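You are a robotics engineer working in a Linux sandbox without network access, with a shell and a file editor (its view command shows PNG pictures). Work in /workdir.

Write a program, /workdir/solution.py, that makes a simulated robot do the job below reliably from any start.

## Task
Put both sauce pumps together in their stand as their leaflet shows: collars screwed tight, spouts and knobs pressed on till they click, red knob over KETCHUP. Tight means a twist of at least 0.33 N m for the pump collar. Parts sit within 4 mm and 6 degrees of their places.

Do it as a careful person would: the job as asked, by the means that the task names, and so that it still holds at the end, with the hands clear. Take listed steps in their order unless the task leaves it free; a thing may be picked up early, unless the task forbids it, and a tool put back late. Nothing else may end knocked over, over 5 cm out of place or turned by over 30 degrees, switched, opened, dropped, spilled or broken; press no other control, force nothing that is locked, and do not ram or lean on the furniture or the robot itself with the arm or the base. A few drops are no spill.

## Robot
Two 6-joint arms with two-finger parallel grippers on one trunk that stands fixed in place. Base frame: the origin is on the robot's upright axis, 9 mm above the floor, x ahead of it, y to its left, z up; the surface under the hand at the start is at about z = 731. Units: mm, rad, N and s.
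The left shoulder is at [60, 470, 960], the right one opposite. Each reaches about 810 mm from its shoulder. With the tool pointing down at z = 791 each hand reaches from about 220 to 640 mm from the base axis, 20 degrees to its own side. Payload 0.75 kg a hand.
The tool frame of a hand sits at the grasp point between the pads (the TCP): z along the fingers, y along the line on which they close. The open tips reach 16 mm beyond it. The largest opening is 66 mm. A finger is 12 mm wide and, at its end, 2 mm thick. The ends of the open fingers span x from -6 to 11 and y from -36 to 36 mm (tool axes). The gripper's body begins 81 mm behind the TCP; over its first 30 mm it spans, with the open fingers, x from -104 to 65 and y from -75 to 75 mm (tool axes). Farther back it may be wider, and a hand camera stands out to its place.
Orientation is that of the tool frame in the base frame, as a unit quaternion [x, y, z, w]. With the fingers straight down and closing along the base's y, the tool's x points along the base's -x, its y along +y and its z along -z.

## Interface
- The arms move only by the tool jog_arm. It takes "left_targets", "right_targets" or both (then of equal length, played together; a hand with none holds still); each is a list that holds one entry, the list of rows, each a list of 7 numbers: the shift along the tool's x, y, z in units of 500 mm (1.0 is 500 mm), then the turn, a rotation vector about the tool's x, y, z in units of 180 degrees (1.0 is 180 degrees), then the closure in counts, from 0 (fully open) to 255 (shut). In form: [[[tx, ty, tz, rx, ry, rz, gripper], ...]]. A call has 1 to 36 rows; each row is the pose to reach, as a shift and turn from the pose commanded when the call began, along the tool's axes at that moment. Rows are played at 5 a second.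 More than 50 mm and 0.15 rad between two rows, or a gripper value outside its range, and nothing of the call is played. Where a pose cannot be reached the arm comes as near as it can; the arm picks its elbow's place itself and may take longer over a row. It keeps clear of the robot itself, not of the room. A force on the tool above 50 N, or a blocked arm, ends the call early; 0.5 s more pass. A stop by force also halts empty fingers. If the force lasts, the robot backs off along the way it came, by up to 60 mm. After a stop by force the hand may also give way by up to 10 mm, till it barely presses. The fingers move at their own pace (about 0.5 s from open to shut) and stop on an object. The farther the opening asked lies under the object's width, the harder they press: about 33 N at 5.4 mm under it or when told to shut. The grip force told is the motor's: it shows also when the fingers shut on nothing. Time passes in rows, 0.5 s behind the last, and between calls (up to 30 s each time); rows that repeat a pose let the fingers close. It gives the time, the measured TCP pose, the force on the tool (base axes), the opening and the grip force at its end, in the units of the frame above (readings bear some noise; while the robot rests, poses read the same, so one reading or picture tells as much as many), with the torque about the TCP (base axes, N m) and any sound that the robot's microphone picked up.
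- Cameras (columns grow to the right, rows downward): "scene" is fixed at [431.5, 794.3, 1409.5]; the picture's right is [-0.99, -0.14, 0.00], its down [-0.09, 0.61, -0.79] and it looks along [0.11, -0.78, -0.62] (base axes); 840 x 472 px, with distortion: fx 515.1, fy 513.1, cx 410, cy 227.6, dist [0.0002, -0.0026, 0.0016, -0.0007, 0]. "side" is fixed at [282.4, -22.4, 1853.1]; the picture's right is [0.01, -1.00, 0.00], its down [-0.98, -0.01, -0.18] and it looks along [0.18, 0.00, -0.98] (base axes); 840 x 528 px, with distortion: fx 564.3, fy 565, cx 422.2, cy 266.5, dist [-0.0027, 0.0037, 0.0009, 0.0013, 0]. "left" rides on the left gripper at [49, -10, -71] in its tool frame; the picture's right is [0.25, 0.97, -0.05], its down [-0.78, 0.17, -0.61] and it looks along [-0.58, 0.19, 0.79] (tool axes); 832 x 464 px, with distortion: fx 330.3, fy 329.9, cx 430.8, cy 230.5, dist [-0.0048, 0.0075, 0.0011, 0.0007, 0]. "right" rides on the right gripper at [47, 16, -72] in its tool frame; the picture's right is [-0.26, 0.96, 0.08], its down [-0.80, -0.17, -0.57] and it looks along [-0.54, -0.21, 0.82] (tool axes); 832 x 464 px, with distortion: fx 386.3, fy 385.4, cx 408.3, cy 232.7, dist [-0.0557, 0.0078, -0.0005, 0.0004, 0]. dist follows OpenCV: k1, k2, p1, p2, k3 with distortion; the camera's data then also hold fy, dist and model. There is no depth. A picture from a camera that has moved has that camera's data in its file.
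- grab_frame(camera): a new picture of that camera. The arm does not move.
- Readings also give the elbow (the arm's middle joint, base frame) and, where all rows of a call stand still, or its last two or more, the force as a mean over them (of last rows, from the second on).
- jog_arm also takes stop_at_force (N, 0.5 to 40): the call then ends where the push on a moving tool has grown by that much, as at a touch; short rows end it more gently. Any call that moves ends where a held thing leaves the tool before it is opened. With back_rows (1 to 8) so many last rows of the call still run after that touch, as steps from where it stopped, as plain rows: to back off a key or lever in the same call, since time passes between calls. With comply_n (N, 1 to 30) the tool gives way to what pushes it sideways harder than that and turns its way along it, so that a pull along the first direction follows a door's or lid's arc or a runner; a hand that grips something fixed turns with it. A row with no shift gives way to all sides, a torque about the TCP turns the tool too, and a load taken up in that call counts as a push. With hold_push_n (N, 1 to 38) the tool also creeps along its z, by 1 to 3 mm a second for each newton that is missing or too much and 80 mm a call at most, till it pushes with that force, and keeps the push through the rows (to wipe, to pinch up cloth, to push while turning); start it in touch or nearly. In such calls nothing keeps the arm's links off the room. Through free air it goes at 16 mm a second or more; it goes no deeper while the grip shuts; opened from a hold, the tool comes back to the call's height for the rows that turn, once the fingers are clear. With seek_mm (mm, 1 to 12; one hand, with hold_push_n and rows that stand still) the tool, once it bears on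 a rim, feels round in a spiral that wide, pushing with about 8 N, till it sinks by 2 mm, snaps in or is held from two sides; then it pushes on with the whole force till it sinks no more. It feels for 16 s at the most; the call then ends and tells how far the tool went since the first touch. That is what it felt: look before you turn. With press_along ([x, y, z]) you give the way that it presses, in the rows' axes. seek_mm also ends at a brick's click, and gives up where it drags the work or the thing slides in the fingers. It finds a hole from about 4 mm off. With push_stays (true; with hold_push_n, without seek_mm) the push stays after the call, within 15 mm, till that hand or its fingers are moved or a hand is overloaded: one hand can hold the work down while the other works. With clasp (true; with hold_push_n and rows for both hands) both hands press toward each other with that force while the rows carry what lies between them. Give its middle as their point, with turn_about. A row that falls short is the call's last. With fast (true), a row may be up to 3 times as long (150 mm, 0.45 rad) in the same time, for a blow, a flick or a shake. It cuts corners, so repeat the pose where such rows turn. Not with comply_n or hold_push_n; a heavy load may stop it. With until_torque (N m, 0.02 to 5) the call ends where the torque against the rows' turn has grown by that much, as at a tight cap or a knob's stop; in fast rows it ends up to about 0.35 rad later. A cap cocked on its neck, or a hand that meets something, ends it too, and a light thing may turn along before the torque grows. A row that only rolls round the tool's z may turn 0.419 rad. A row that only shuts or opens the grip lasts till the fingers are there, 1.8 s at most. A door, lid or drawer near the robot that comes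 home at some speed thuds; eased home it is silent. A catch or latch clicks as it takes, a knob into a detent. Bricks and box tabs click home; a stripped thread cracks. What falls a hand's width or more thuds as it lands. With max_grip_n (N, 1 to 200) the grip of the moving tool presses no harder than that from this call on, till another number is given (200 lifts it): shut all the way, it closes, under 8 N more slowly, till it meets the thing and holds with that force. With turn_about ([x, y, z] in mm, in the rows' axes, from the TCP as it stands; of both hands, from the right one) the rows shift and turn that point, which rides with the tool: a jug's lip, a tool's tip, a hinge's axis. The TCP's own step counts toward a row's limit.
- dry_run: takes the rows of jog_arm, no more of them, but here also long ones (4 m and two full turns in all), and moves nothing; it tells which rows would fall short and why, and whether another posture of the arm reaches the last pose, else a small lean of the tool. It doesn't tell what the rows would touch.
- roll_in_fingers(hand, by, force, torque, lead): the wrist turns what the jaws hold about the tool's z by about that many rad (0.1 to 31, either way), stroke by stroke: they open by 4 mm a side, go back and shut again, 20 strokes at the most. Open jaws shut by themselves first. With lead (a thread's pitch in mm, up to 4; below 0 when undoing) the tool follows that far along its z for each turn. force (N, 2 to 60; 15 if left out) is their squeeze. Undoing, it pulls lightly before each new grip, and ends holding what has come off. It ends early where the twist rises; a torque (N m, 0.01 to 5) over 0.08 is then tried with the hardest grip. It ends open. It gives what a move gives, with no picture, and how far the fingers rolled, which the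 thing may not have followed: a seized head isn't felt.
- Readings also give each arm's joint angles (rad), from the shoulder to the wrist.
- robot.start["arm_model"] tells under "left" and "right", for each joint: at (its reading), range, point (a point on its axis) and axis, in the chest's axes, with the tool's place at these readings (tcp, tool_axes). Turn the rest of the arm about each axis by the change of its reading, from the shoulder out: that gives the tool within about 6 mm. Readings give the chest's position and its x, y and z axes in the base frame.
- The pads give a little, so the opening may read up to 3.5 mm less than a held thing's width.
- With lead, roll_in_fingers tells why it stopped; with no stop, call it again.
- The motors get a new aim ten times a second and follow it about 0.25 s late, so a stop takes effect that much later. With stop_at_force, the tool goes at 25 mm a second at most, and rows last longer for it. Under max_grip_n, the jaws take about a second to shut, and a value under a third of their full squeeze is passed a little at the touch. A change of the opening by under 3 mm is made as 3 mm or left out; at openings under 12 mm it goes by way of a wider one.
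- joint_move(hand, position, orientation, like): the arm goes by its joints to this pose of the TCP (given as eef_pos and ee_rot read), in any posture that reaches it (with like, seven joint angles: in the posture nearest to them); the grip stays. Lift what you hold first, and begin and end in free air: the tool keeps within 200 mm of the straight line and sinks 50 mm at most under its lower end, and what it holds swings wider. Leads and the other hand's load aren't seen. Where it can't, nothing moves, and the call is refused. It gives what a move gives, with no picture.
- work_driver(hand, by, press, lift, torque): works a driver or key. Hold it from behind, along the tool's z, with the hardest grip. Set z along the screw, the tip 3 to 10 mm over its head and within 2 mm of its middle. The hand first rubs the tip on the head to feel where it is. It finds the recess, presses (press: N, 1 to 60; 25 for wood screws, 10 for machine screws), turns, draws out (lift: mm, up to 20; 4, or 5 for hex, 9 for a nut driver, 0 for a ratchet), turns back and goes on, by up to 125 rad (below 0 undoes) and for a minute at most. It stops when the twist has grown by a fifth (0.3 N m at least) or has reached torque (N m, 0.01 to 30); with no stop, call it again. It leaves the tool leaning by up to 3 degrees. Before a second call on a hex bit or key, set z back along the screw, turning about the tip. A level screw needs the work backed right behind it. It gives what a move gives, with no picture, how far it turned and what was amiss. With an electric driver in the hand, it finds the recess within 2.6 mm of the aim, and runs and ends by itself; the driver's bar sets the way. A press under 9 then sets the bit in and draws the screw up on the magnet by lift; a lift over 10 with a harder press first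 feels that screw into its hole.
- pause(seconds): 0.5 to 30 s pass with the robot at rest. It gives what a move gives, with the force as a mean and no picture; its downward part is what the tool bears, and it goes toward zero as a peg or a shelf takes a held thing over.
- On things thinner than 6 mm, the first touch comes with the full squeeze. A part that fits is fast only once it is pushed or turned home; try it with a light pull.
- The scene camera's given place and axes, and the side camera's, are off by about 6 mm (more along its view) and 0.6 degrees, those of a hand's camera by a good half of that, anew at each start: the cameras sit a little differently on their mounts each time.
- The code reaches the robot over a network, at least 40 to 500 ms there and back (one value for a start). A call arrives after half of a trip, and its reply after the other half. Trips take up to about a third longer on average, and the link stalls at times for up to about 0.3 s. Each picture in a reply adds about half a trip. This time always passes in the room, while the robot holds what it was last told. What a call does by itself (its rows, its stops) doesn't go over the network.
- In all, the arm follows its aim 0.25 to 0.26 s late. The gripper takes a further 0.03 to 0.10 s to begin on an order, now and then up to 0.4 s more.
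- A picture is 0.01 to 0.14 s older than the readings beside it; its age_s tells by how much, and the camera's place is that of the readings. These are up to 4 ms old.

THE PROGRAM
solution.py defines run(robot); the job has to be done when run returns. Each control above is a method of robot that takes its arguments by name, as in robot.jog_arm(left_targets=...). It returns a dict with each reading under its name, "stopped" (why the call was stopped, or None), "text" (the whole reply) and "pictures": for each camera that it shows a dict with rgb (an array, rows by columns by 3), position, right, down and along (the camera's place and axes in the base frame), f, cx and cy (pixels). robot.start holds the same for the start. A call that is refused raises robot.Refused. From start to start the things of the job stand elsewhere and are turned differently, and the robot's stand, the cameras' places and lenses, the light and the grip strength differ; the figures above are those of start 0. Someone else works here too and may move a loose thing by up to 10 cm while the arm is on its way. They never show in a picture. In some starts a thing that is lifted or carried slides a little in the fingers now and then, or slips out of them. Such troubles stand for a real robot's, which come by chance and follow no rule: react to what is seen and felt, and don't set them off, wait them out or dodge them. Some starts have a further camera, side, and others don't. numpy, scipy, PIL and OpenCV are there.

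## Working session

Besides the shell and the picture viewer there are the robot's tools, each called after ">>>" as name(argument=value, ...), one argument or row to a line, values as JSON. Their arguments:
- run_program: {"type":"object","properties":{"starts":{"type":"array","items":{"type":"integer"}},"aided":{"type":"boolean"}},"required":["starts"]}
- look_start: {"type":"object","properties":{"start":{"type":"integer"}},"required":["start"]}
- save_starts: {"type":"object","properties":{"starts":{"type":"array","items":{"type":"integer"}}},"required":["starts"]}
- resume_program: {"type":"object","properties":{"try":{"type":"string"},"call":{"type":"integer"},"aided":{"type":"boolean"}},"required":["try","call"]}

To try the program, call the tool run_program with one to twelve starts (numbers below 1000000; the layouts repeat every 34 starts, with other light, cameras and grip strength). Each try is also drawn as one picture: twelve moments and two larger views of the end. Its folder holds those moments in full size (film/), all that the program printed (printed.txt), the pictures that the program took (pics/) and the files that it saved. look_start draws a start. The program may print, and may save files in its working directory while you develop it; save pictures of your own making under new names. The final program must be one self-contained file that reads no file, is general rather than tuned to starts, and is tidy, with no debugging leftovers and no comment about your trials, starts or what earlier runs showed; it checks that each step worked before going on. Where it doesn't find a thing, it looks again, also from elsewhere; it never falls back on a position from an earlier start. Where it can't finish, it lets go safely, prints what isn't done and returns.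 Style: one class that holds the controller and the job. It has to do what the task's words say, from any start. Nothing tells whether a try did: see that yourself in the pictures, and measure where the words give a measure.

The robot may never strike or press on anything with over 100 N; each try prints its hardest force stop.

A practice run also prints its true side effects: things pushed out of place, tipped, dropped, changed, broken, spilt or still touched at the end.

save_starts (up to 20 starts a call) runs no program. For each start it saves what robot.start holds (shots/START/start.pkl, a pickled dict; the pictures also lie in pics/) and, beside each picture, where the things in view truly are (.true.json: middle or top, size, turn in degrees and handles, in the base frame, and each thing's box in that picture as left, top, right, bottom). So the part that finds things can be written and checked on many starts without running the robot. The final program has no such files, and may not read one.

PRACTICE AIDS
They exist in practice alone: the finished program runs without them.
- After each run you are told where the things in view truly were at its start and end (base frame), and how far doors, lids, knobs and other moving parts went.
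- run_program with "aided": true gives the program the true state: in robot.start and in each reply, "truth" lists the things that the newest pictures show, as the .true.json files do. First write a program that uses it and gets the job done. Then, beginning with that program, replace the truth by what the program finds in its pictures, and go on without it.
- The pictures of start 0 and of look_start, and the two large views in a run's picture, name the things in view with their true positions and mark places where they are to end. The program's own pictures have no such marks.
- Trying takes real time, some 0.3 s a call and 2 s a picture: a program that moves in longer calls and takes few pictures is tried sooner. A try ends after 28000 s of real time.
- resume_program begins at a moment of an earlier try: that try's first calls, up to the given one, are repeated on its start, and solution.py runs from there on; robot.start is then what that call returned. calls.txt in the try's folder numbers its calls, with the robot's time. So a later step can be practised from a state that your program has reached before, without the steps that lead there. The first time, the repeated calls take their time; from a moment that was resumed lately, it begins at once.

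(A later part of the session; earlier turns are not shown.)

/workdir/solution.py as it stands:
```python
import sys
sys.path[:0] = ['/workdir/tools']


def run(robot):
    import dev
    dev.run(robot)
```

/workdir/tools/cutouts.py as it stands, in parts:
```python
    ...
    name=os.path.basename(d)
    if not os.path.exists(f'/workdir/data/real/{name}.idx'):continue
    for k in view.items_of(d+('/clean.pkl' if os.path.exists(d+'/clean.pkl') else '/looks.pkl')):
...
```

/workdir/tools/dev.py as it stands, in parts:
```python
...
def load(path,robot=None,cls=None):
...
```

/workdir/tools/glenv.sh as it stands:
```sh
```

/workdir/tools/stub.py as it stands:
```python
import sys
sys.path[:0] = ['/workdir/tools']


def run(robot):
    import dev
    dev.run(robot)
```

>>> run_program(
  starts=[137,139,145,148],
  aided=true,
)

```text
start 137: the program ran to its end; ended at 2054 s after 975 calls; force stops 0; side effects: none; picture: runs/024_start137/film.png
truly, at the start (base frame, mm): drip pan middle [426.0, 138.0, 765.0], turned -110.0 degrees; drip grate middle [450.0, -305.0, 766.0], turned 89.0 degrees; pump barrel middle [525.0, 214.0, 804.0], turned -126.0 degrees; valve ball middle [538.0, 289.0, 766.0], turned -65.0 degrees; pump spring middle [504.0, 297.0, 782.0], turned -37.0 degrees; pump plunger middle [446.0, -10.0, 793.0], turned -144.0 degrees; sauce jar middle [669.0, 130.0, 802.0], turned -78.0 degrees; pump lid middle [672.0, 336.0, 770.0], turned 158.0 degrees; pump barrel middle [437.0, -101.0, 804.0], turned -172.0 degrees; valve ball middle [566.0, -261.0, 766.0], turned 109.0 degrees; pump spring middle [570.0, -436.0, 782.0], turned -150.0 degrees; pump plunger middle [434.0, -164.0, 793.0], turned 129.0 degrees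; sauce jar middle [657.0, -243.0, 802.0], turned -22.0 degrees; pump lid middle [642.0, -369.0, 770.0], turned -28.0 degrees; pump collar middle [544.0, 144.0, 771.0], turned -114.0 degrees; pump spout middle [447.0, 327.0, 760.0], turned 18.0 degrees
truly, at the end (base frame, mm): drip pan middle [500.0, -52.0, 773.0], turned -91.0 degrees; drip grate middle [499.0, -53.0, 777.0], turned 89.0 degrees; pump barrel middle [608.0, 1.0, 836.0], turned -121.0 degrees; valve ball middle [608.0, 1.0, 804.0], turned -74.0 degrees; pump spring middle [609.0, 1.0, 822.0], turned -12.0 degrees; pump plunger middle [609.0, 1.0, 881.0], turned -93.0 degrees; sauce jar middle [590.0, 1.0, 810.0], turned -91.0 degrees; pump lid middle [591.0, 2.0, 860.0], turned -91.0 degrees; pump barrel middle [608.0, -106.0, 836.0], turned 137.0 degrees; valve ball middle [608.0, -106.0, 804.0], turned 108.0 degrees; pump spring middle [608.0, -106.0, 822.0], turned -96.0 degrees; pump plunger middle [607.0, -105.0, 881.0], turned 75.0 degrees; sauce jar middle [590.0, -104.0, 810.0], turned 88.0 degrees; pump lid middle [590.0, -105.0, 860.0], turned -92.0 degrees; pump collar middle [608.0, 1.0, 873.0], turned -146.0 degrees; pump spout middle [534.0, 3.0, 885.0], turned -91.0 degrees
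Trouble: the barrel is pushed aside
Trouble: the collar has moved
Trouble: the left arm was stopped in row 5 (left hand): the arm was blocked; the commande
Both pumps are put together.
calls 971 time 2054 cpu 222 seated 20

start 139: the program ran to its end; ended at 1941 s after 1103 calls; force stops 0; side effects: none; picture: runs/024_start139/film.png
truly, at the start (base frame, mm): drip pan middle [487.0, 221.0, 753.0], turned 92.0 degrees; drip grate middle [499.0, -254.0, 754.0], turned 92.0 degrees; pump barrel middle [606.0, 141.0, 791.0], turned 146.0 degrees; valve ball middle [473.0, 346.0, 754.0], turned 27.0 degrees; pump spring middle [588.0, 275.0, 769.0], turned 140.0 degrees; pump plunger middle [410.0, 29.0, 744.0], turned -93.0 degrees; sauce jar middle [685.0, 145.0, 789.0], turned 180.0 degrees; pump lid middle [690.0, 274.0, 758.0], turned 75.0 degrees; pump barrel middle [617.0, -187.0, 791.0], turned 112.0 degrees; valve ball middle [544.0, -402.0, 754.0], turned 24.0 degrees; pump spring middle [576.0, -317.0, 769.0], turned 90.0 degrees; pump plunger middle [606.0, -268.0, 780.0], turned -9.0 degrees; sauce jar middle [700.0, -201.0, 789.0], turned 85.0 degrees; pump lid middle [710.0, -319.0, 758.0], turned 12.0 degrees; pump collar middle [548.0, 136.0, 758.0], turned -10.0 degrees; pump spout middle [597.0, 342.0, 753.0], turned 164.0 degrees
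truly, at the end (base frame, mm): drip pan middle [541.0, -26.0, 760.0], turned 92.0 degrees; drip grate middle [541.0, -26.0, 765.0], turned -88.0 degrees; pump plunger middle [642.0, 28.0, 866.0], turned 59.0 degrees; sauce jar middle [627.0, 29.0, 797.0], turned 90.0 degrees; pump lid middle [626.0, 29.0, 846.0], turned -90.0 degrees; pump plunger middle [648.0, -73.0, 866.0], turned 52.0 degrees; sauce jar middle [629.0, -74.0, 797.0], turned 91.0 degrees; pump lid middle [630.0, -73.0, 846.0], turned -89.0 degrees; pump collar middle [643.0, 29.0, 858.0], turned -70.0 degrees; pump spout middle [570.0, 28.0, 870.0], turned -89.0 degrees; red pump knob middle [641.0, 28.0, 901.0], turned 27.0 degrees; pump collar middle [647.0, -73.0, 858.0], turned 7.0 degrees; pump spout middle [721.0, -160.0, 753.0], turned -147.0 degrees; yellow pump knob middle [648.0, -72.0, 902.0], turned 5.0 degrees; pump stand middle [599.0, -23.0, 786.0], turned -89.0 degrees; green parts board middle [612.0, -23.0, 753.0], turned -88.0 degrees
Trouble: the spout is not in its place
Trouble: the way to the spout is blocked
Trouble: the spout is not in its place
Trouble: the spout cannot be reached
Trouble: the spout cannot be reached
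Trouble: the spout cannot be reached
Trouble: the spout cannot be reached
Trouble: the spout cannot be reached
Trouble: the spout cannot be reached
Trouble: the spout cannot be reached
Trouble: the spout cannot be reached
Trouble: the spout cannot be reached
Trouble: the spout cannot be reached
Trouble: the spout cannot be reached
Trouble: the spout cannot be reached
Trouble: the spout cannot be reached
Trouble: the spout cannot be reached
Trouble: the spout cannot be reached
Trouble: the spout cannot be reached
Trouble: the spout cannot be reached
Trouble: the spout cannot be reached
Trouble: the spout cannot be reached
Trouble: the spout cannot be reached
Trouble: the spout cannot be reached
Trouble: the spout cannot be reached
dev limit
calls 1101 time 1941 cpu 438 seated 19

start 145: the program ran to its end; ended at 2060 s after 1066 calls; force stops 0; side effects: none; picture: runs/024_start145/film.png
truly, at the start (base frame, mm): drip pan middle [428.0, 123.0, 758.0], turned 89.0 degrees; drip grate middle [390.0, -367.0, 759.0], turned -78.0 degrees; pump barrel middle [551.0, 70.0, 796.0], turned 69.0 degrees; valve ball middle [611.0, 383.0, 749.0], turned 113.0 degrees; pump spring middle [433.0, 240.0, 775.0], turned 82.0 degrees; pump plunger middle [491.0, 49.0, 786.0], turned -117.0 degrees; sauce jar middle [630.0, 41.0, 795.0], turned 172.0 degrees; pump lid middle [640.0, 167.0, 763.0], turned 76.0 degrees; pump barrel middle [396.0, -153.0, 796.0], turned -93.0 degrees; valve ball middle [405.0, -502.0, 759.0], turned 126.0 degrees; pump spring middle [510.0, -437.0, 775.0], turned 163.0 degrees; pump plunger middle [542.0, -293.0, 786.0], turned 62.0 degrees; sauce jar middle [613.0, -310.0, 795.0], turned -100.0 degrees; pump lid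 middle [626.0, -452.0, 763.0], turned -56.0 degrees; pump collar middle [392.0, -80.0, 764.0], turned -119.0 degrees; pump spout middle [546.0, 151.0, 758.0], turned -81.0 degrees
truly, at the end (base frame, mm): drip pan middle [471.0, -129.0, 765.0], turned 89.0 degrees; drip grate middle [472.0, -130.0, 770.0], turned -91.0 degrees; pump plunger middle [574.0, -82.0, 872.0], turned -130.0 degrees; sauce jar middle [558.0, -81.0, 802.0], turned 89.0 degrees; pump lid middle [557.0, -82.0, 852.0], turned -91.0 degrees; pump plunger middle [575.0, -182.0, 872.0], turned 64.0 degrees; sauce jar middle [558.0, -181.0, 802.0], turned -93.0 degrees; pump lid middle [557.0, -181.0, 852.0], turned -93.0 degrees; pump collar middle [574.0, -82.0, 864.0], turned 42.0 degrees; pump spout middle [501.0, -178.0, 876.0], turned -93.0 degrees; red pump knob middle [575.0, -81.0, 908.0], turned 176.0 degrees; pump collar middle [574.0, -182.0, 864.0], turned 92.0 degrees; pump spout middle [500.0, -82.0, 876.0], turned -89.0 degrees; yellow pump knob middle [576.0, -181.0, 908.0], turned -114.0 degrees
Trouble: the barrel is pushed aside
Trouble: the way to the knob is blocked
Trouble: the way to the knob is blocked
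Trouble: the spout is not in its place
Trouble: the spout has moved
Trouble: the spout cannot be reached
Both pumps are put together.
calls 1066 time 2060 cpu 267 seated 20

start 148: the program ran to its end; ended at 1082 s after 533 calls; force stops 0; side effects: none; picture: runs/024_start148/film.png
truly, at the start (base frame, mm): drip pan middle [352.0, 342.0, 756.0], turned 110.0 degrees; drip grate middle [403.0, -324.0, 753.0], turned -84.0 degrees; pump barrel middle [458.0, 165.0, 796.0], turned -5.0 degrees; valve ball middle [463.0, 395.0, 757.0], turned -154.0 degrees; pump spring middle [464.0, -325.0, 774.0], turned 165.0 degrees; pump plunger middle [511.0, 246.0, 785.0], turned 139.0 degrees; sauce jar middle [616.0, 214.0, 795.0], turned -97.0 degrees; pump lid middle [603.0, 358.0, 762.0], turned -142.0 degrees; pump barrel middle [403.0, -149.0, 796.0], turned 67.0 degrees; pump spring middle [533.0, -327.0, 774.0], turned -124.0 degrees; pump plunger middle [470.0, 308.0, 785.0], turned 61.0 degrees; sauce jar middle [636.0, -194.0, 795.0], turned -10.0 degrees; pump lid middle [641.0, -316.0, 762.0], turned -104.0 degrees; pump collar middle [393.0, -54.0, 762.0], turned -11.0 degrees; pump spout middle [480.0, 377.0, 777.0], turned -86.0 degrees; red pump knob middle [458.0, 248.0, 764.0], turned 22.0 degrees
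truly, at the end (base frame, mm): drip pan middle [456.0, 6.0, 764.0], turned 94.0 degrees; drip grate middle [455.0, 7.0, 769.0], turned -87.0 degrees; pump barrel middle [332.0, -276.0, 755.0], turned -144.0 degrees; valve ball middle [463.0, 395.0, 757.0], turned -154.0 degrees; pump spring middle [464.0, -325.0, 774.0], turned 165.0 degrees; pump plunger middle [511.0, 246.0, 785.0], turned 139.0 degrees; sauce jar middle [545.0, 65.0, 802.0], turned -86.0 degrees; pump lid middle [544.0, 66.0, 854.0], turned -86.0 degrees; pump barrel middle [293.0, 209.0, 786.0], turned 111.0 degrees; valve ball middle [625.0, -124.0, 757.0], turned -163.0 degrees; pump spring middle [533.0, -327.0, 774.0], turned -124.0 degrees; pump plunger middle [470.0, 308.0, 785.0], turned 61.0 degrees; sauce jar middle [550.0, -40.0, 802.0], turned 94.0 degrees; pump lid middle [551.0, -40.0, 854.0], turned -86.0 degrees; pump collar middle [393.0, -54.0, 762.0], turned -11.0 degrees; pump spout middle [480.0, 377.0, 777.0], turned -86.0 degrees
Trouble: the lid has moved
Trouble: the barrel is not to be seen
Trouble: the barrel is not to be seen
Trouble: the barrel is not to be seen
Trouble: the barrel is not to be seen
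dev limit
calls 532 time 1082 cpu 364 seated 6
```

```bash
cd /workdir; cp tools/stub.py solution.py; . tools/env.sh; tail -2 /tmp/train11.log; head -3 /tmp/train11.log; for s in 137 139 145 148; do grep " real " runs/024_start$s/trace.txt | awk '{printf "%s:%s ",$1,$4}'; echo; done; cat tools/sumup.py | cut -c1-200; free -m
```

```text
                                                   ~~~~^^^^^^^^^^^^^^^^^^^^^^^^^^^^^^
FileNotFoundError: [Errno 2] No such file or directory: '/workdir/data/cut.pkl'
Traceback (most recent call last):
  File "/workdir/tools/train.py", line 147, in <module>
    for b in range(8):k=int(r.random()<share);acc[k]+=one(W,G,*(fetch,fetch_real)[k](fs[k],r),r)
22:1.6 46:2.8 71:4.0 98:5.0 123:6.0 168:7.5 192:8.4 239:10.6 262:11.4 285:12.3 308:13.1 337:14.5 367:16.4 396:18.4 426:20.2 460:21.7 529:30.7 574:33.7 628:40.9 659:42.2 671:42.9 700:44.3 712:45.0 781:48.0 805:49.7 833:51.6 856:53.1 921:56.6 945:57.9 
22:1.4 53:2.9 81:3.8 116:5.1 140:5.9 193:7.5 236:8.7 260:9.6 285:10.4 311:11.1 335:11.8 369:13.4 396:14.7 430:16.6 464:18.6 501:20.3 580:30.6 622:33.1 691:43.0 722:44.0 737:44.6 777:45.9 790:46.4 904:50.2 930:51.4 
22:1.7 48:2.8 75:4.1 121:5.8 153:6.8 203:8.5 233:9.5 257:10.4 294:12.3 334:13.7 356:14.4 381:15.6 407:16.5 443:18.8 480:21.3 514:22.7 573:31.3 617:33.3 660:39.7 695:41.0 702:41.1 715:41.8 749:42.8 765:43.5 907:49.5 937:51.4 965:53.4 993:55.2 1018:56.6 1045:57.7 
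22:1.5 46:2.7 70:3.8 98:4.6 126:5.5 294:12.4 361:15.1 
"""python tools/sumup.py RUN.. : calls and seconds per part, troubles"""
import sys,re,view
for run in sys.argv[1:]:
    L=[l for l in open(view.folder(run)+'/trace.txt')];marks=[];o=[]
    for l in L:
        w=l.split()
        if len(w)<3 or not w[0].isdigit():continue
        if w[2] in('put_in','screw'):marks.append([int(w[0]),float(w[1]),(w[3] if w[2]=='put_in' else w[2])[:4],[]])
        elif marks and w[2]=='xx' and (not marks[-1][3] or marks[-1][3][-1][0]!=w[0]):marks[-1][3].append((w[0],re.sub(r"RuntimeError|the |[()'\"]",'',' '.join(w[4:]))[:38]))
        elif marks and w[2] in('set_down','seek','wiggle','REFUSED'):marks[-1][2]+={'set_down':'*','seek':'?','wiggle':'~','REFUSED':'R'}[w[2]]
        if 'thud' in l or 'crack' in l:marks[-1][3].append((w[0],'THUD'))
        if w[2]=='real':real=w[3]
        end=[int(w[0]),float(w[1])]
    print(run,f'[{end[0]} calls {end[1]:.0f}s {real}min]',' '.join(f"{a[2]}@{a[0]}"+''.join(f' <{n} {t}>' for n,t in a[3][:4])+(f' +{len(a[3])-4}' if len(a[3])>4 else '') for a in marks))
               total        used        free      shared  buff/cache   available
Mem:            3983         379        2834          22        1021        3603
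Swap:              0           0           0
```

View /workdir/runs/024_start137/film.png

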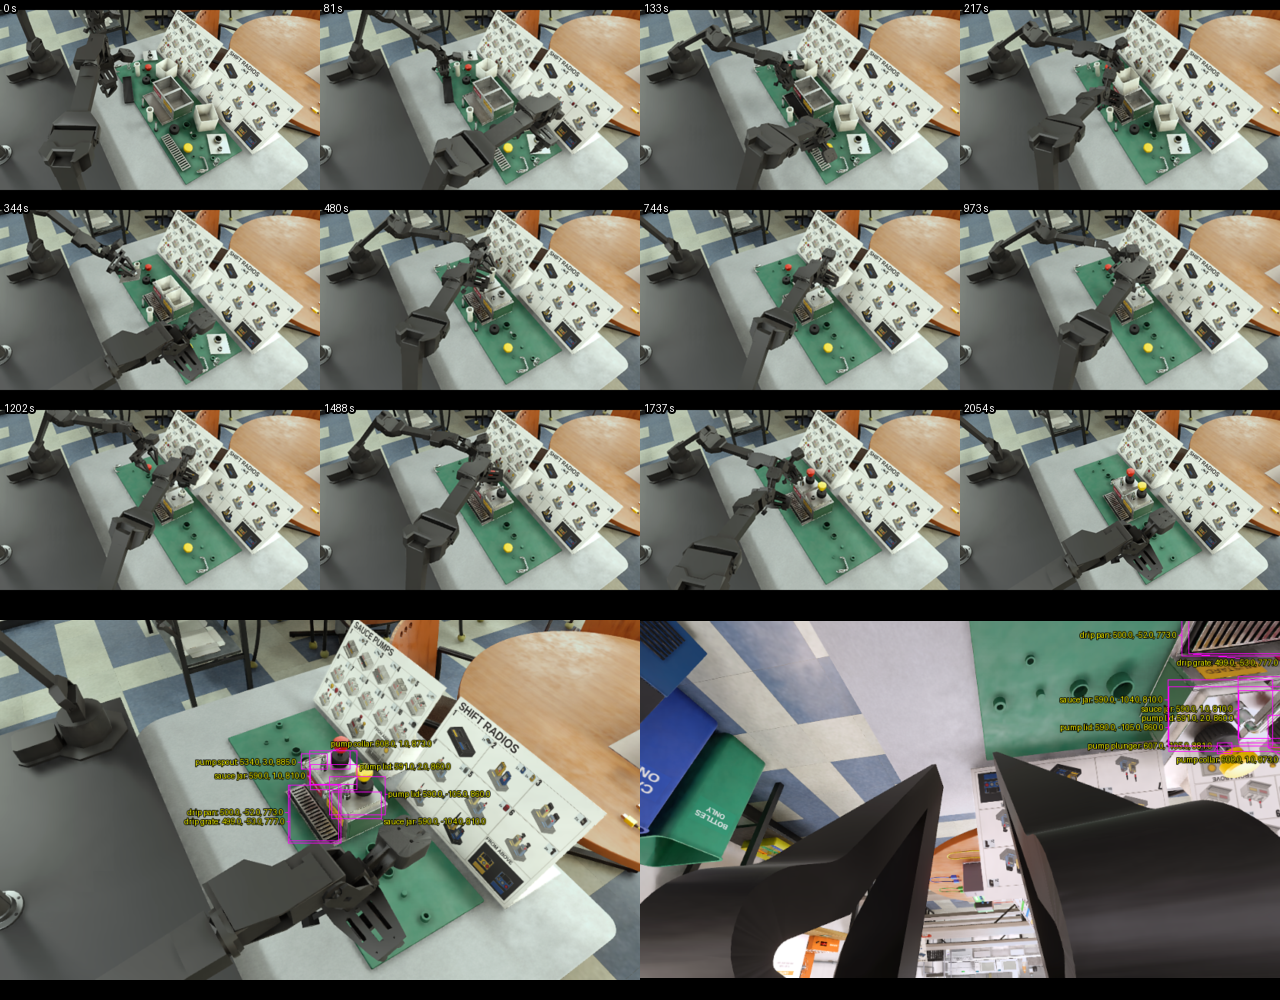

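```bash
cd /workdir && . tools/env.sh; tail -12 /tmp/chain.log | cut -c1-250; ls runs | tr '\n' ' '; ls boot | head -3; ls runs/016_start4 runs/020_start69 | head -20
```

```text
023_start106 103 of 103; 023_start107 98 of 98; 023_start108 74 of 74; 023_start109 97 of 97; 023_start110 53 of 53; 023_start111 71 of 71; 023_start112 36 of 36; 023_start113 80 of 80; Traceback (most recent call last):
  File "/workdir/tools/cutouts.py", line 8, in <module>
    for k in view.items_of(d+('/clean.pkl' if os.path.exists(d+'/clean.pkl') else '/looks.pkl')):
             ~~~~~~~~~~~~~^^^^^^^^^^^^^^^^^^^^^^^^^^^^^^^^^^^^^^^^^^^^^^^^^^^^^^^^^^^^^^^^^^^^^^
  File "/workdir/tools/view.py", line 9, in items_of
    with open(path,'rb') as f:
         ~~~~^^^^^^^^^^^
FileNotFoundError: [Errno 2] No such file or directory: '/workdir/runs/020_start69/looks.pkl'
002_start1 004_start0 005_start0 005_start1 005_start2 005_start3 005_start4 005_start5 006_start3 006_start6 007_start6 008_start6 009_start6 010_start10 010_start17 010_start23 011_start6 012_start6 013_start1 013_start3 013_start6 015_start1 015_start3 015_start4 015_start6 016_start18 016_start20 016_start29 016_start4 017_start20 018_start20 018_start3 018_start4 018_start7 019_start20 019_start3 019_start4 019_start7 020_start69 020_start74 020_start78 020_start86 021_start69 021_start71 021_start75 021_start86 022_start105 022_start46 022_start66 022_start88 023_start106 023_start107 023_start108 023_start109 023_start110 023_start111 023_start112 023_start113 024_start137 024_start139 024_start145 024_start148 runs_006_start3
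runs_006_start6
runs_010_start10
runs/016_start4:
calls.pkl
calls.txt
clean.pkl
code.py.txt
film.png
looks.pkl
printed.txt
solution.py
state_0018_pick.pkl
state_0018_put_in.pkl
state_0026_insert.pkl
state_0056_pick.pkl
state_0056_put_in.pkl
state_0065_insert.pkl
state_0081_pick.pkl
state_0081_put_in.pkl
state_0090_insert.pkl
state_0114_pick.pkl
state_0114_put_in.pkl
```

```bash
cd /workdir && . tools/env.sh; sed -i "s|    if not os.path.exists(f'/workdir/data/real/{name}.idx'):continue|    if not os.path.exists(f'/workdir/data/real/{name}.idx') or not glob.glob(d+'/[cl][lo][eo]*.pkl'):continue|" tools/cutouts.py; time python tools/cutouts.py; python - <<'E'
import glob,pickle,os,collections
c=collections.Counter();m=collections.Counter()
for f in glob.glob('/workdir/data/real/*.idx'):
    I=pickle.load(open(f,'rb'));k=os.path.basename(f)[:4];J=[i for i in I if os.path.exists(i[0])];c[k]+=len(J);m[k]+=len(I)-len(J)
    if len(J)<len(I):pickle.dump(J,open(f,'wb'))
print(c,m)
E
train2 n6 32000 .002 .5 data/n5w.npy; sleep 20; cat /tmp/train11.log /tmp/train12.log; python tools/sumup.py 024_137 024_139 024_145 024_148
```

```text
{'knob': 300, 'spout': 300, 'ball': 300, 'collar': 300, 'lid': 135, 'spring': 300, 'plunger': 300, 'grate': 195, 'jar': 33, 'barrel': 166, 'pan': 40} 146 MB
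Counter({'020_': 910, '016_': 716, '023_': 612, '021_': 478, '019_': 368, 'runs': 316, 'shot': 205, '017_': 75, '015_': 65}) Counter({'023_': 0, '020_': 0, 'shot': 0, '016_': 0, 'runs': 0, '019_': 0, '015_': 0, '021_': 0, '017_': 0})
024_137 [971 calls 2054s 57.9min] pan@22 grat@46 jar@71 jar@98 lid*@123 lid@168 barrR~@192 <204 Refusedit found no way there; nothing > <221 barrel is pushed aside> barr@239 ball@262 ball@285 spri~@308 spri~~@337 plun~@367 plun@396 collR@426 <438 Refusedit found no way there; nothing > scre@460 coll~~@529 <531 collar has moved> scre@574 knobR@628 <640 Refusedit found no way there; nothing > knob~@671 spou**R@712 <737 Refusedit found no way there; nothing > <802 left arm was stopped in row 5 left han> spou*~~@856
024_139 [1101 calls 1941s 51.4min] pan~@22 grat@53 jar@81 jar@116 lid*@140 lid*@193 barr@236 barr@260 ball@285 ball@311 spriR~~@335 <347 Refusedit found no way there; nothing > spri~@369 plun~@396 plun~@430 collR@464 <476 Refusedit found no way there; nothing > scre@501 coll~@580 scre@622 knob@691 knob*@737 spou*?*@790 <842 spout is not in its place> <853 way to spout is blocked> spou~???????????????????????@930 <969 spout is not in its place> <974 THUD>
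024_145 [1066 calls 2060s 57.7min] pan@22 grat@48 jar*@75 jar@121 lid*@153 lid@203 barr@233 barr~@257 <279 barrel is pushed aside> ball??@294 ball@334 <353 THUD> spri~@356 spri@381 plun~@407 plun~@443 coll@480 scre@514 coll@573 scre@617 knob@660 <663 way to knob is blocked> <700 way to knob is blocked> knob@715 spou*??**@765 <813 spout is not in its place> <823 spout has moved> spou@1018
024_148 [532 calls 1082s 15.1min] pan@22 grat@46 jar@70 jar@98 lid?*?R*?*@126 <199 Refusedit found no way there; nothing > lid?@294 <298 lid has moved> barr?????@361 <394 barrel is not to be seen> <430 barrel is not to be seen> <465 barrel is not to be seen> <502 barrel is not to be seen>
real	1m10.036s
user	0m43.774s
sys	0m10.073s
```

```bash
cd /workdir && . tools/env.sh; ts_ 024_139 790 860 165
```

```text
790 look R stand 0.74 kno39:0.81
790 pose_in knob [-0.6 2.6 0. 0.4 0.3 -0.5] 0.8076923076923077
790 real 46.4
790 put_in spout 1
790 pose_in spout [-90.9 -20.6 14.9 25.3 319.6 -93.1] None
790 plan spout#32 arr(1, 4, 4) 4 -> {cost=30.19 arm=left grip=980 spot=[370.4 -28. 746.5] t88 a67}
790 pick L spout#32 980
792 look L stand 0.75 spo32:0.77
793 glide L [593.1 370.2 782.4] t5 a-5 err [0.2 0.5 1.8] F [1.1 0.2 2.1] w 21.4
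794 look L stand 0.74 spo32:0.77
795 glide L [594.1 370.1 766.5] t5 a-5 err [-0.9 0.4 -0.3] F [-8.7 2. 2.5] w 21.4
796 open_to L 0.00 -> 7.6
797 glide L [594.1 370.1 801.5] t5 a-5 err [-0.4 0. -1.1] F [-0.4 -0.1 -4.6] w 7.6
798 look L stand 0.78 spo32:0.83 held [626.4 329.5 789.3] tilt 91.4 yaw 17.4
798 set_down L arr(1, 4, 4)
800 look L stand 0.81 spo32:0.83 held [372. -27.9 773.3] tilt 92.5 yaw -27.9
801 glide L [373.1 24.3 756.7] t7 a-39 err [0.9 -0.6 1.3] F [-3. 6.3 2.2] w 7.6
802 open_to L 21.81 -> 21.4
803 glide L [372.7 24.6 800.2] t7 a-38 err [-1.2 2.7 -2.9] F [2.2 -3.3 -3. ] w 21.4
804 look L stand 0.81 spo32:0.71
804 pose_in spout [-91.6 14.5 -21.1 -242.9 -70.7 -101.8] 0.7121212121212122
804 plan spout#32 arr(1, 4, 4) 6 -> {cost=15.88 arm=right grip=1194 spot=None}
804 pick R spout#32 1194
804 park left
807 look R stand 0.79 spo32:0.83
808 glide R [346.7 35.4 769.3] t15 a-33 err [0. 0.5 1. ] F [-4. -8.6 2.4] w 22.1
809 look R stand 0.62 spo32:0.64
810 glide R [348.2 34.2 753.9] t15 a-32 err [-1.2 -0.5 0.7] F [-6.6 -11.3 5. ] w 21.8
811 glide R [348.2 34.2 753.9] t15 a-32 err [-1.1 -0.2 0.7] F [-5.8 -9.8 5.4] w 21.4
812 open_to R 0.00 -> 7.6
813 glide R [348.2 34.2 788.9] t15 a-32 err [1.1 2.9 2.8] F [6.9 13.5 -2.1] w 7.6
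814 look R stand 0.63 spo32:0.54 held [368.7 -25.9 782.3] tilt 91.3 yaw -27.8
814 insert R spout#1
816 hop R [581.8 60.2 1057.1] t86 a51 err [-12.3 11.5 4.4] 
820 look R L stand 0.74 spo31:0.08 spo32:0.63 col36:0.14 held [596.7 31.6 869.5] tilt 0.4 yaw -0.1
820 find spout#31 0.46 [616.6 -354.5 755.3] tilt 92.1 yaw 119.1
821 glide R [552.6 20.5 907.4] t90 a76 err [0.3 -0.6 0.1] F [1.2 0.4 2.6] w 7.6
823 look R L stand 0.76 spo32:0.56 held [597.4 30.7 858.6] tilt 0.6 yaw -1.4
824 glide R [552.5 21. 907.3] t90 a75 err [-0.4 0.1 0.6] F [-1.8 -2.8 2.8] w 7.6
826 look R L stand 0.76 spo32:0.52 held [597. 31.7 859.4] tilt 0.5 yaw -1.4
827 glide R [552.5 21.2 896.9] t90 a75 err [0.5 -0.3 0.9] F [-4.8 -4.2 4.1] w 7.6
829 look R L stand 0.69 lid27:0.45 spo32:0.47 col35:0.49 col36:0.35 held [597.3 31.4 849.7] tilt 0.5 yaw -2.4
831 look R L stand 0.70 lid27:0.54 spo32:0.42 col35:0.59 col36:0.35
831 point_ahead -3.5 0.42
832 glide R [553.7 18. 898.1] t91 a79 err [-1.1 0.4 -1.1] F [-8.2 -5.8 4. ] w 7.6
834 look R L stand 0.72 lid27:0.53 spo32:0.51 col36:0.32
834 point_ahead 0.3 0.5102040816326531
834 press R [552.6 19.1 891.3] t91 a79 10
835 glide R [552.6 19.1 897.4] t91 a79 err [-0.3 -0.9 -5.3] F [-5.8 -3.6 4.6] w 7.6
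836 glide R [552.6 19.1 891.3] t91 a79 err [-0.5 -1.2 0.1] F [-5.6 -4.3 7.4] w 7.6
837 glide R [552.6 19.1 891.4] t91 a79 err [-0.9 -0.4 -1. ] F [-6.3 -4.7 11.7] w 7.8
838 glide R [552.6 19.1 890.4] t91 a79 err [-0.6 -0.1 0.8] F [-6.4 -4.5 2. ] w 7.6 [0. 0. 0.]
839 open_to R 21.81 -> 21.6
840 glide R [546.1 -10.1 920.9] t90 a79 err [-0.2 -0.1 0.5] F [7.8 5.2 -5.2] w 21.6
840 check_seat spout#32 R left
842 look R L stand 0.72 spo31:0.14 spo32:0.00
842 find spout#31 0.47 [581.6 -340.7 764.9] tilt 95.6 yaw 73.6
842 xx check_seat RuntimeError('the spout is not in its place')
842 xx insert RuntimeError('the spout is not in its place')
842 recover
842 seek spout#32
844 look scene side stand 0.74 col36:0.38
846 look L stand 0.81
846 find spout#32 0.55 [340.9 -42.8 757.1] tilt 109.7 yaw 5.3
846 pose_in spout [109.6 5.9 4. -271.7 -81.1 -90.6] 0.5514018691588785
846 plan spout#32 arr(1, 4, 4) 8 -> {cost=23.38 arm=right grip=714 spot=[631.9 -370.4 744.7] t180 a-80}
846 pick R spout#32 714
848 hop R [517. -126.8 929.1] t51 a43 err [-1.4 5. -5.9] 
850 look R stand 0.58 spo32:0.61
851 glide R [344.6 -83.1 766.4] t52 a99 err [-0.5 -1.3 0.8] F [-3.1 -2.4 3.6] w 32.5
852 look R stand 0.52 spo32:0.61
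853 glide R [343.5 -76.6 751.7] t52 a99 err [5.4 -1.6 8.8] F [-10.7 -12.1 25.9] w 32.5
853 xx approach RuntimeError('the way to the spout is blocked')
853 xx pick RuntimeError('the way to the spout is blocked')
853 recover
854 glide R [349.5 -82.6 769.5] t52 a98 err [-0.8 0.9 -0.4] F [3.3 3.2 -5.1] w 32.5
854 pose_in spout [111.6 9.2 4.6 -273.8 -82.4 -90.9] 0.6065573770491803
854 plan spout#32 arr(1, 4, 4) 10 -> {cost=27.05 arm=right grip=720 spot=[317.6 -0.3 746.6] t88 a58}
854 pick R spout#32 720
856 look R stand 0.54 spo32:0.50
857 glide R [344.2 -75.9 773.3] t20 a98 err [-0.6 -0.2 -0.3] F [-3.1 -5. 1. ] w 32.5
858 look R stand 0.49 spo32:0.57
859 glide R [343.8 -72.7 758.9] t18 a100 err [1. 0.2 -0.6] F [-4.4 -5.2 2.2] w 32.5
860 open_to R 0.00 -> 14.3
```

```bash
cd /workdir && . tools/env.sh; ts_ 024_139 930 990 165
```

```text
930 look L R stand 0.74 spo32:0.73 kno40:0.29
930 pose_in spout [0.3 -1.4 0.4 0.7 0.3 0.7] 0.7285714285714285
930 real 51.4
930 put_in spout -1
930 pose_in spout [-37.6 -96.8 89.7 12. -301.8 -94.4] None
930 plan spout#31 arr(1, 4, 4) 4 -> {cost=12.42 arm=right grip=1054 spot=None}
930 pick R spout#31 1054
932 look R stand 0.80 spo31:0.73
933 glide R [594.5 -403.5 778.3] t9 a126 err [-0.1 0.8 0.4] F [-0.2 0.7 2. ] w 21.4
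934 look R stand 0.79 spo31:0.74
935 glide R [593.6 -402.3 762.2] t8 a125 err [0.1 -0.6 -0.7] F [1.4 -0.3 2.3] w 21.4
936 open_to R 0.00 -> 7.6
937 glide R [593.6 -402.3 797.2] t8 a125 err [-0.7 -0.7 -1.3] F [1.1 -0.5 -4.6] w 7.6
938 look R stand 0.71 spo31:0.64 held [616.5 -354.2 786.8] tilt 90.2 yaw 119.5
938 insert R spout#-1
938 park left
941 hop R [778.9 -279.4 1008. ] t81 a20 err [-5.6 15.3 8.5] 
945 look R L stand 0.78 spo31:0.48 spo32:0.56 held [601.8 -70.2 876.2] tilt 0.8 yaw 1.2
946 glide R [578. -83.7 907.3] t91 a91 err [1.8 0.2 6.2] F [-4.8 -0.1 2.3] w 7.6
947 glide R [578. -83.7 907.3] t91 a91 err [1.5 -0. 4.5] F [-2. -1.1 2.5] w 7.6
948 glide R [578. -83.7 907.3] t91 a91 err [0. -0. 2.] F [-11.1 -3.1 3.8] w 7.6
949 glide R [578. -83.7 907.3] t91 a91 err [0.7 0.3 0.4] F [-9.9 -3.6 3. ] w 7.6
951 look R L stand 0.72 spo31:0.43 spo32:0.48 held [601.3 -70. 859.8] tilt 0.5 yaw 1.3
952 glide R [578.1 -83.6 907.3] t90 a91 err [1.3 -0.1 0.4] F [6.2 3. -4.1] w 7.6
953 glide R [578.1 -83.6 907.3] t90 a91 err [-0.7 -0.3 0.4] F [-8.2 -1.8 2.1] w 7.6
955 look R L stand 0.74 spo31:0.49 spo32:0.56 held [600. -71. 859.6] tilt 0.2 yaw 1.4
956 glide R [578.1 -83.6 897. ] t90 a91 err [1. 0. 2.9] F [-3.2 -1.5 2.8] w 7.6
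958 look R L stand 0.72 spo31:0.40 spo32:0.54 held [601.4 -70.3 851.8] tilt 0.8 yaw 1.4
958 wiggle R [577.9 -84. 896.7] t91 a90
961 look R L stand 0.69 lid28:0.33 spo31:0.45 spo32:0.58 held [600.1 -71.7 845.9] tilt 0.5 yaw 1.1
963 look R L stand 0.68 lid28:0.30 spo31:0.43 spo32:0.58
963 point_ahead -0.9 0.42592592592592593
963 press R [578. -83.6 891.7] t91 a91 10
964 glide R [578. -83.6 894.3] t91 a91 err [0.1 -0.6 -2.8] F [-6.9 -1.7 4.9] w 7.6
965 glide R [578. -83.6 891.5] t91 a91 err [-0.3 -0.3 0.1] F [-9.2 -3.6 3.5] w 7.6 [0. 0. 0.]
966 open_to R 21.81 -> 21.4
967 glide R [578.1 -113.7 921.3] t90 a91 err [-0.6 1. -0. ] F [9.1 2.4 -4.3] w 21.4
967 check_seat spout#31 R left
969 look R L stand 0.70 spo31:0.03 spo32:0.50
969 xx check_seat RuntimeError('the spout is not in its place')
969 xx insert RuntimeError('the spout is not in its place')
969 recover
969 seek spout#31
971 look scene side stand 0.69 gra24:0.55 lid28:0.59 spo32:0.03 col36:0.51 kno40:0.34
973 hop R [690.8 -124.2 999.4] t68 a24 err [-5.4 10.8 -16.2] 
974 !! None heard: thud
975 look R stand 0.71 spo32:0.10 kno40:0.50
975 find spout#31 0.33 [704.2 -80.1 795.3] tilt 146.3 yaw 51.0
977 look L stand 0.74 lid27:0.59 spo32:0.53
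977 find spout#31 0.36 [736.9 -98.3 755.1] tilt 95.9 yaw -89.1
979 look R stand 0.77 gra24:0.43
979 find spout#31 0.71 [750.6 -141.4 757.5] tilt 91.8 yaw 68.9
981 look L stand 0.69 pan23:0.51 spo32:0.19 col36:0.47 kno39:0.56
981 find spout#31 0.73 [751.3 -141.1 756.7] tilt 91.6 yaw 68.5 
981 pose_in spout [-79.4 -53.9 51.5 159.7 -79.4 -90.5] 0.7288135593220338
981 plan spout#31 arr(1, 4, 4) 6 -> {cost=inf arm=left grip=0 spot=None} 
981 plan spout#31 arr(312, 4, 4) 99 -> {cost=inf arm=left grip=0 spot=None}
981 recover
981 seek spout#31
983 look scene side stand 0.69 gra24:0.55 spo32:0.14 kno40:0.34
985 look R stand 0.77
985 find spout#31 0.71 [753.7 -139.9 755.5] tilt 91.9 yaw 64.9
987 look L stand 0.70 pan23:0.51 spo32:0.43 kno39:0.39
987 find spout#31 0.71 [753.3 -140.1 755.6] tilt 91.9 yaw 64.8 
987 pose_in spout [-77.2 -56.8 48.7 161.8 -78.4 -91.7] 0.7142857142857143
987 plan spout#31 arr(1, 4, 4) 8 -> {cost=inf arm=left grip=0 spot=None} 
987 plan spout#31 arr(312, 4, 4) 99 -> {cost=inf arm=left grip=0 spot=None}
987 recover
987 seek spout#31
989 look scene side stand 0.71 gra24:0.54 spo32:0.11 kno40:0.31
```

```bash
cd /workdir && . tools/env.sh; ts_ 024_145 268 356 150 | grep -v "look . stand [0-9.]* *$"; echo ....; ts_ 024_145 660 672 150; echo ....;  ts_ 024_145 692 714 150
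```

```text
270 look R L stand 0.83 bar30:0.81 spo32:0.41 held [573.9 -181.4 882.8] tilt 0.4 yaw 29.9
271 glide R [576. -180.2 961.3] t20 a29 err [-0.2 -1. 0.1] F [2. 0. 2.9] w 31.2
273 look R L stand 0.84 bar30:0.82 spo32:0.34 held [576. -181.3 868. ] tilt 0.2 yaw 29.7
274 glide R [576. -180.2 950.9] t20 a29 err [0.6 0.6 -0.1] F [2. 0. 2.1] w 31.2
276 look R L stand 0.83 bar30:0.85 spo32:0.43 held [576.3 -179.9 856.9] tilt 0.1 yaw 29.6
277 glide R [576.1 -180.1 884.1] t20 a28 err [17.8 10.9 64.2] F [8. 4.4 33. ] w 30.9
277 wiggle R [588.9 -174.2 943.3] t29 a29
279 glide R [576.1 -180.1 884.1] t20 a28 err [13.7 9. 55.6] F [-7.1 -3.7 26.1] w 30.9
279 xx insert RuntimeError('the barrel is pushed aside')
279 recover
280 glide R [589.7 -171.1 979.7] t27 a29 err [-1.4 -1.1 -1. ] F [-0.1 0.6 -4.3] w 30.9
280 insert R barrel#-1
283 look R L stand 0.75 bar30:0.16 spo32:0.51 held [575.7 -180.9 881.8] tilt 0.3 yaw 29.6
283 refit barrel#30 0.83 [548.9 -197.1 889.6] tilt 22.5 yaw 27.0
284 glide R [570.6 -183. 959.1] t42 a30 err [0.1 0.2 -0.1] F [8.2 4. -0.7] w 30.9
286 look R L stand 0.84 bar30:0.92 spo32:0.53 held [573.9 -181.9 867.6] tilt 0.1 yaw 26.9
287 glide R [570.3 -183. 948.7] t42 a30 err [0. -0.7 0.8] F [1.6 -0.3 2.3] w 30.9
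289 look R L stand 0.86 bar30:0.97 spo32:0.53 held [573.4 -182.1 857.8] tilt 0.1 yaw 26.9
290 glide R [570.3 -183. 881.8] t42 a30 err [-0.1 0.4 0.1] F [1.5 0.8 2.3] w 30.9
291 open_to R 49.89 -> 50.1
292 glide R [556.5 -189.6 920.6] t43 a30 err [-0.4 -0.7 0.8] F [6.6 2.9 -1.7] w 50.1
292 check_seat barrel#30 R left
294 look R L stand 0.87 bar30:0.96 spo32:0.56
294 pose_in barrel [-0.1 -0.1 -0. 0. 0. -0. ] 0.961038961038961
294 real 12.3
294 put_in ball 1
294 pose_in ball [0. 0. 0. 16.4 493.3 -51.4] None
294 seek spring#37
296 look scene side stand 0.62 sta1:0.53 pan23:0.52 gra24:0.51 lid28:0.42 bar30:0.67 plu34:0.14 col35:0.56 spr38:0.12
298 find spring#37 0.76 [511.7 -434.3 750.5] tilt 0.1 yaw -145.7
300 look R stand 0.76 bal41:0.46
300 find spring#37 0.84 [511.8 -434.4 750.6] tilt 0.1 yaw -168.2 
300 seek spring#38
302 look scene side stand 0.64 bar30:0.81 plu34:0.46 col35:0.54 spr37:0.15
304 find spring#38 0.75 [430.5 241.8 751.1] tilt 0.1 yaw 4.1
304 park left
307 find spring#38 0.69 [430.7 241.9 751.1] tilt 0.1 yaw 34.6 
307 plan ball#42 arr(1, 4, 4) 4 -> {cost=4.39 arm=left grip=0 spot=None} 
307 pick L ball#42 0
309 look L stand 0.73 bal42:0.73
310 glide L [610.4 385. 778.6] t0 a71 err [-0.9 -0.4 -0.7] F [-3.3 -0.1 2. ] w 32.5
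311 look L stand 0.87 bal42:1.00
312 glide L [610.6 385.4 762.6] t0 a71 err [1.3 1.1 0.1] F [-10.7 0.7 2.5] w 32.5
313 glide L [610.6 385.4 762.6] t0 a71 err [0.3 1.7 -0.2] F [11.6 -2.4 -4. ] w 32.5
314 glide L [610.6 385.4 762.6] t0 a71 err [0.3 1.6 0.3] F [-4.3 0.7 -0.6] w 32.5
315 glide L [610.6 385.4 762.6] t0 a71 err [0.4 0.3 0.5] F [2. 0.4 -2.4] w 32.5
316 open_to L 0.00 -> 13.5
317 glide L [610.6 385.4 797.6] t0 a71 err [-0.1 0. -2.2] F [1.6 -0.1 -3.7] w 13.5
318 look L stand 0.84 bal42:0.95 held [606.7 386.2 776.2] tilt 0.2 yaw -15.9
318 insert L ball#1
318 park right
323 look L R stand 0.78 sta1:0.59 bal42:0.71 held [578. -85.1 892.7] tilt 50.8 yaw -47.0
324 glide L [571.2 -74.3 896.7] t50 a-47 err [-0.9 0.9 -5.1] F [-10.4 12.1 0.4] w 13.5
325 glide L [571.2 -74.3 896.7] t50 a-47 err [-0.1 0.8 -4.8] F [2.8 -3.5 -1.8] w 13.5
326 glide L [571.2 -74.3 896.7] t50 a-47 err [0.1 0.4 -0.8] F [1.1 -0.4 -2.7] w 13.5
328 look L R stand 0.80 bal42:0.65 held [579.1 -83. 881.1] tilt 51.7 yaw -46.7
329 glide L [571.5 -74.4 893. ] t50 a-47 err [1.1 -0.9 0.5] F [-9.8 11.3 0.5] w 13.5
330 glide L [571.5 -74.4 893. ] t50 a-47 err [0.6 0.4 -1.6] F [12.5 -13.1 -2.4] w 13.5
331 open_to L 32.00 -> 32.5
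332 glide L [559. -61.1 928.9] t49 a-47 err [-0.2 -0.2 -0.4] F [12.1 -12.1 -1. ] w 32.5
332 check_seat ball#42 L right
334 look L R stand 0.80
334 real 13.7
334 put_in ball -1
334 pose_in ball [0. 0. 0. -170.2 -343. -40.9] None
334 plan ball#41 arr(1, 4, 4) 4 -> {cost=3.47 arm=right grip=0 spot=None} 
334 pick R ball#41 0
336 look R stand 0.88 bal41:0.97
337 glide R [409.1 -500.3 786.5] t0 a65 err [-1.5 -0. -0.3] F [1.6 1. 2.5] w 32.0
338 look R stand 0.92 bal41:0.95
339 glide R [409. -500.2 770.7] t0 a65 err [-0.2 -0.5 -0.1] F [-3.2 -0.6 1.7] w 32.0
340 open_to R 0.00 -> 13.5
341 glide R [409. -500.2 805.7] t0 a65 err [-1.3 -0.3 -1.5] F [-0.5 -0.7 -3.3] w 13.5
342 look R stand 0.81 bal41:0.87 held [404.7 -500.4 785.4] tilt 0.3 yaw -0.6
342 insert R ball#-1
342 park left
347 look R L stand 0.80 gra24:0.59 spo32:0.27 bal41:0.78 held [574.2 -183.9 889.4] tilt 9.4 yaw 28.9
348 glide R [574.5 -181.2 899.1] t9 a28 err [0.2 -0.6 1.1] F [2. 0.8 2.3] w 13.5
350 look R L stand 0.82 spo32:0.51 bal41:0.73 held [574.5 -181.8 880.5] tilt 8.3 yaw 28.8
351 glide R [574.6 -181.2 895.3] t9 a28 err [0.7 -0.8 0.8] F [7.1 2.6 1.2] w 13.5
352 glide R [574.6 -181.2 895.3] t9 a28 err [0.4 -0.6 -0.9] F [-11. -6.7 -1.3] w 13.5
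353 !! None heard: thud
353 open_to R 32.01 -> 32.5
354 glide R [572.3 -182.8 936.9] t9 a29 err [-0.3 -0.3 1.4] F [10.4 5.8 -0.7] w 32.5
354 check_seat ball#41 R left
356 look R L stand 0.83 spo32:0.50
356 real 14.4
356 put_in spring 1
356 pose_in spring [-0.3 0.4 0. -165.2 334.9 -44.2] None
356 plan spring#38 arr(1, 4, 4) 4 -> {cost=2.64 arm=left grip=46 spot=None} 
356 pick L spring#38 46
....
660 look R stand 0.72 sta1:0.41 col36:0.91
660 pose_in collar [0.4 0.6 0. 0.3 -0.1 -0.9] 0.9125
660 real 39.7
660 put_in knob 1
660 pose_in knob [0.1 0.2 -0. -103.3 177.4 -152.4] None
660 plan knob#39 arr(1, 4, 4) 4 -> {cost=1.51 arm=right grip=42 spot=None} 
660 pick R knob#39 42
662 look R stand 0.86 kno39:0.93
663 glide R [484.6 89. 795.6] t40 a47 err [-0.8 -1.7 -3. ] F [-7.4 -11.6 1.8] w 54.9
663 xx approach RuntimeError('the way to the knob is blocked')
663 xx pick RuntimeError('the way to the knob is blocked')
663 recover
663 pose_in knob [-0.2 0.3 0. -103.6 177.3 -152.3] 0.9295774647887324
663 plan knob#39 arr(1, 4, 4) 6 -> {cost=2.15 arm=right grip=42 spot=None} 
663 pick R knob#39 42
665 look R stand 0.84 kno39:0.94
666 glide R [484.8 88.9 795.7] t40 a47 err [-1. -0.2 -0.8] F [-8.5 -11.3 2.1] w 54.9
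667 look R stand 0.84 kno39:0.88
668 glide R [488.5 93.1 780.6] t40 a48 err [-0.5 -1. -0.5] F [-8. -11.3 2.1] w 54.9
669 open_to R 0.00 -> 38.0
670 glide R [488.5 93.1 815.6] t40 a48 err [0.1 0.5 0.9] F [6.1 9.2 -4.5] w 38.0
671 look R stand 0.90 kno39:0.85 held [491.7 96.7 788.3] tilt 0.6 yaw 47.7
671 insert R knob#1
....
692 open_to R 56.49 -> 56.0
693 glide R [562. -91. 963.] t40 a41 err [-0.5 -0.4 -1.1] F [7.7 6. -0.4] w 56.0
693 check_seat knob#39 R left
695 look R L stand 0.85 spo32:0.38 kno39:0.92
695 pose_in knob [0.2 -0.2 -0. -0.4 0.2 0.5] 0.9180327868852459
695 real 41.0
695 push_home knob#39
697 look R stand 0.76 kno39:0.80
698 glide R [570.3 -83.8 958.3] t31 a42 err [0.1 -2.9 -0.6] F [1.5 0.1 2.8] w 0.0
699 glide R [570.3 -83.8 958.3] t31 a42 err [-0.7 -2.2 -3.4] F [-9.4 -6.8 -1.9] w 0.0
700 glide R [570.3 -83.8 958.3] t31 a42 err [-0.8 -1.9 -3.3] F [-5.8 -4.4 -0.2] w 0.0
700 xx approach RuntimeError('the way to the knob is blocked')
700 xx push_home RuntimeError('the way to the knob is blocked')
700 recover
701 open_to R 4.00 -> 4.0
702 glide R [561.1 -92.9 996.2] t30 a42 err [-2.3 -0.2 -2.2] F [0.1 0.2 -3. ] w 4.0
702 real 41.1
702 push_home knob#39
704 look R stand 0.81 kno39:0.80
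705 glide R [570.5 -83.7 958.3] t31 a43 err [-1.6 0.6 -2.1] F [-0.9 0.5 2.4] w 0.0
706 look R stand 0.85 kno39:0.83
707 glide R [573.5 -81. 942.8] t31 a43 err [-0.1 0.1 -0.7] F [0.3 1.5 2. ] w 0.0
707 open_to R 0.00 -> 0.0
707 press R [573.4 -80.9 933.7] t31 a43 46
708 glide R [573.4 -80.9 942.1] t31 a43 err [0.2 0.1 -0.5] F [3.6 3.2 5.3] w 0.0
709 glide R [573.4 -80.9 941.6] t31 a43 err [0.1 -0.2 -0.4] F [-1.5 -1. 10.5] w 0.0
710 glide R [573.4 -80.9 941.2] t31 a43 err [0. -0.2 -0.2] F [4.7 3.8 20. ] w 0.0
711 !! None heard: snap
711 glide R [573.4 -80.9 941. ] t31 a43 err [-2. -1.8 -1.3] F [6.6 6. 19.8] w 0.0
712 glide R [573.4 -80.9 939.7] t31 a43 err [0.7 -0.1 1.1] F [-5. -4.3 0.1] w 0.0 [0. 0. 0.]
713 open_to R 4.00 -> 4.0
714 glide R [565.9 -88.7 981.2] t31 a43 err [-1.9 -0.6 0.4] F [1.3 1.2 -3.9] w 4.0
714 check_seat knob#39 right
```

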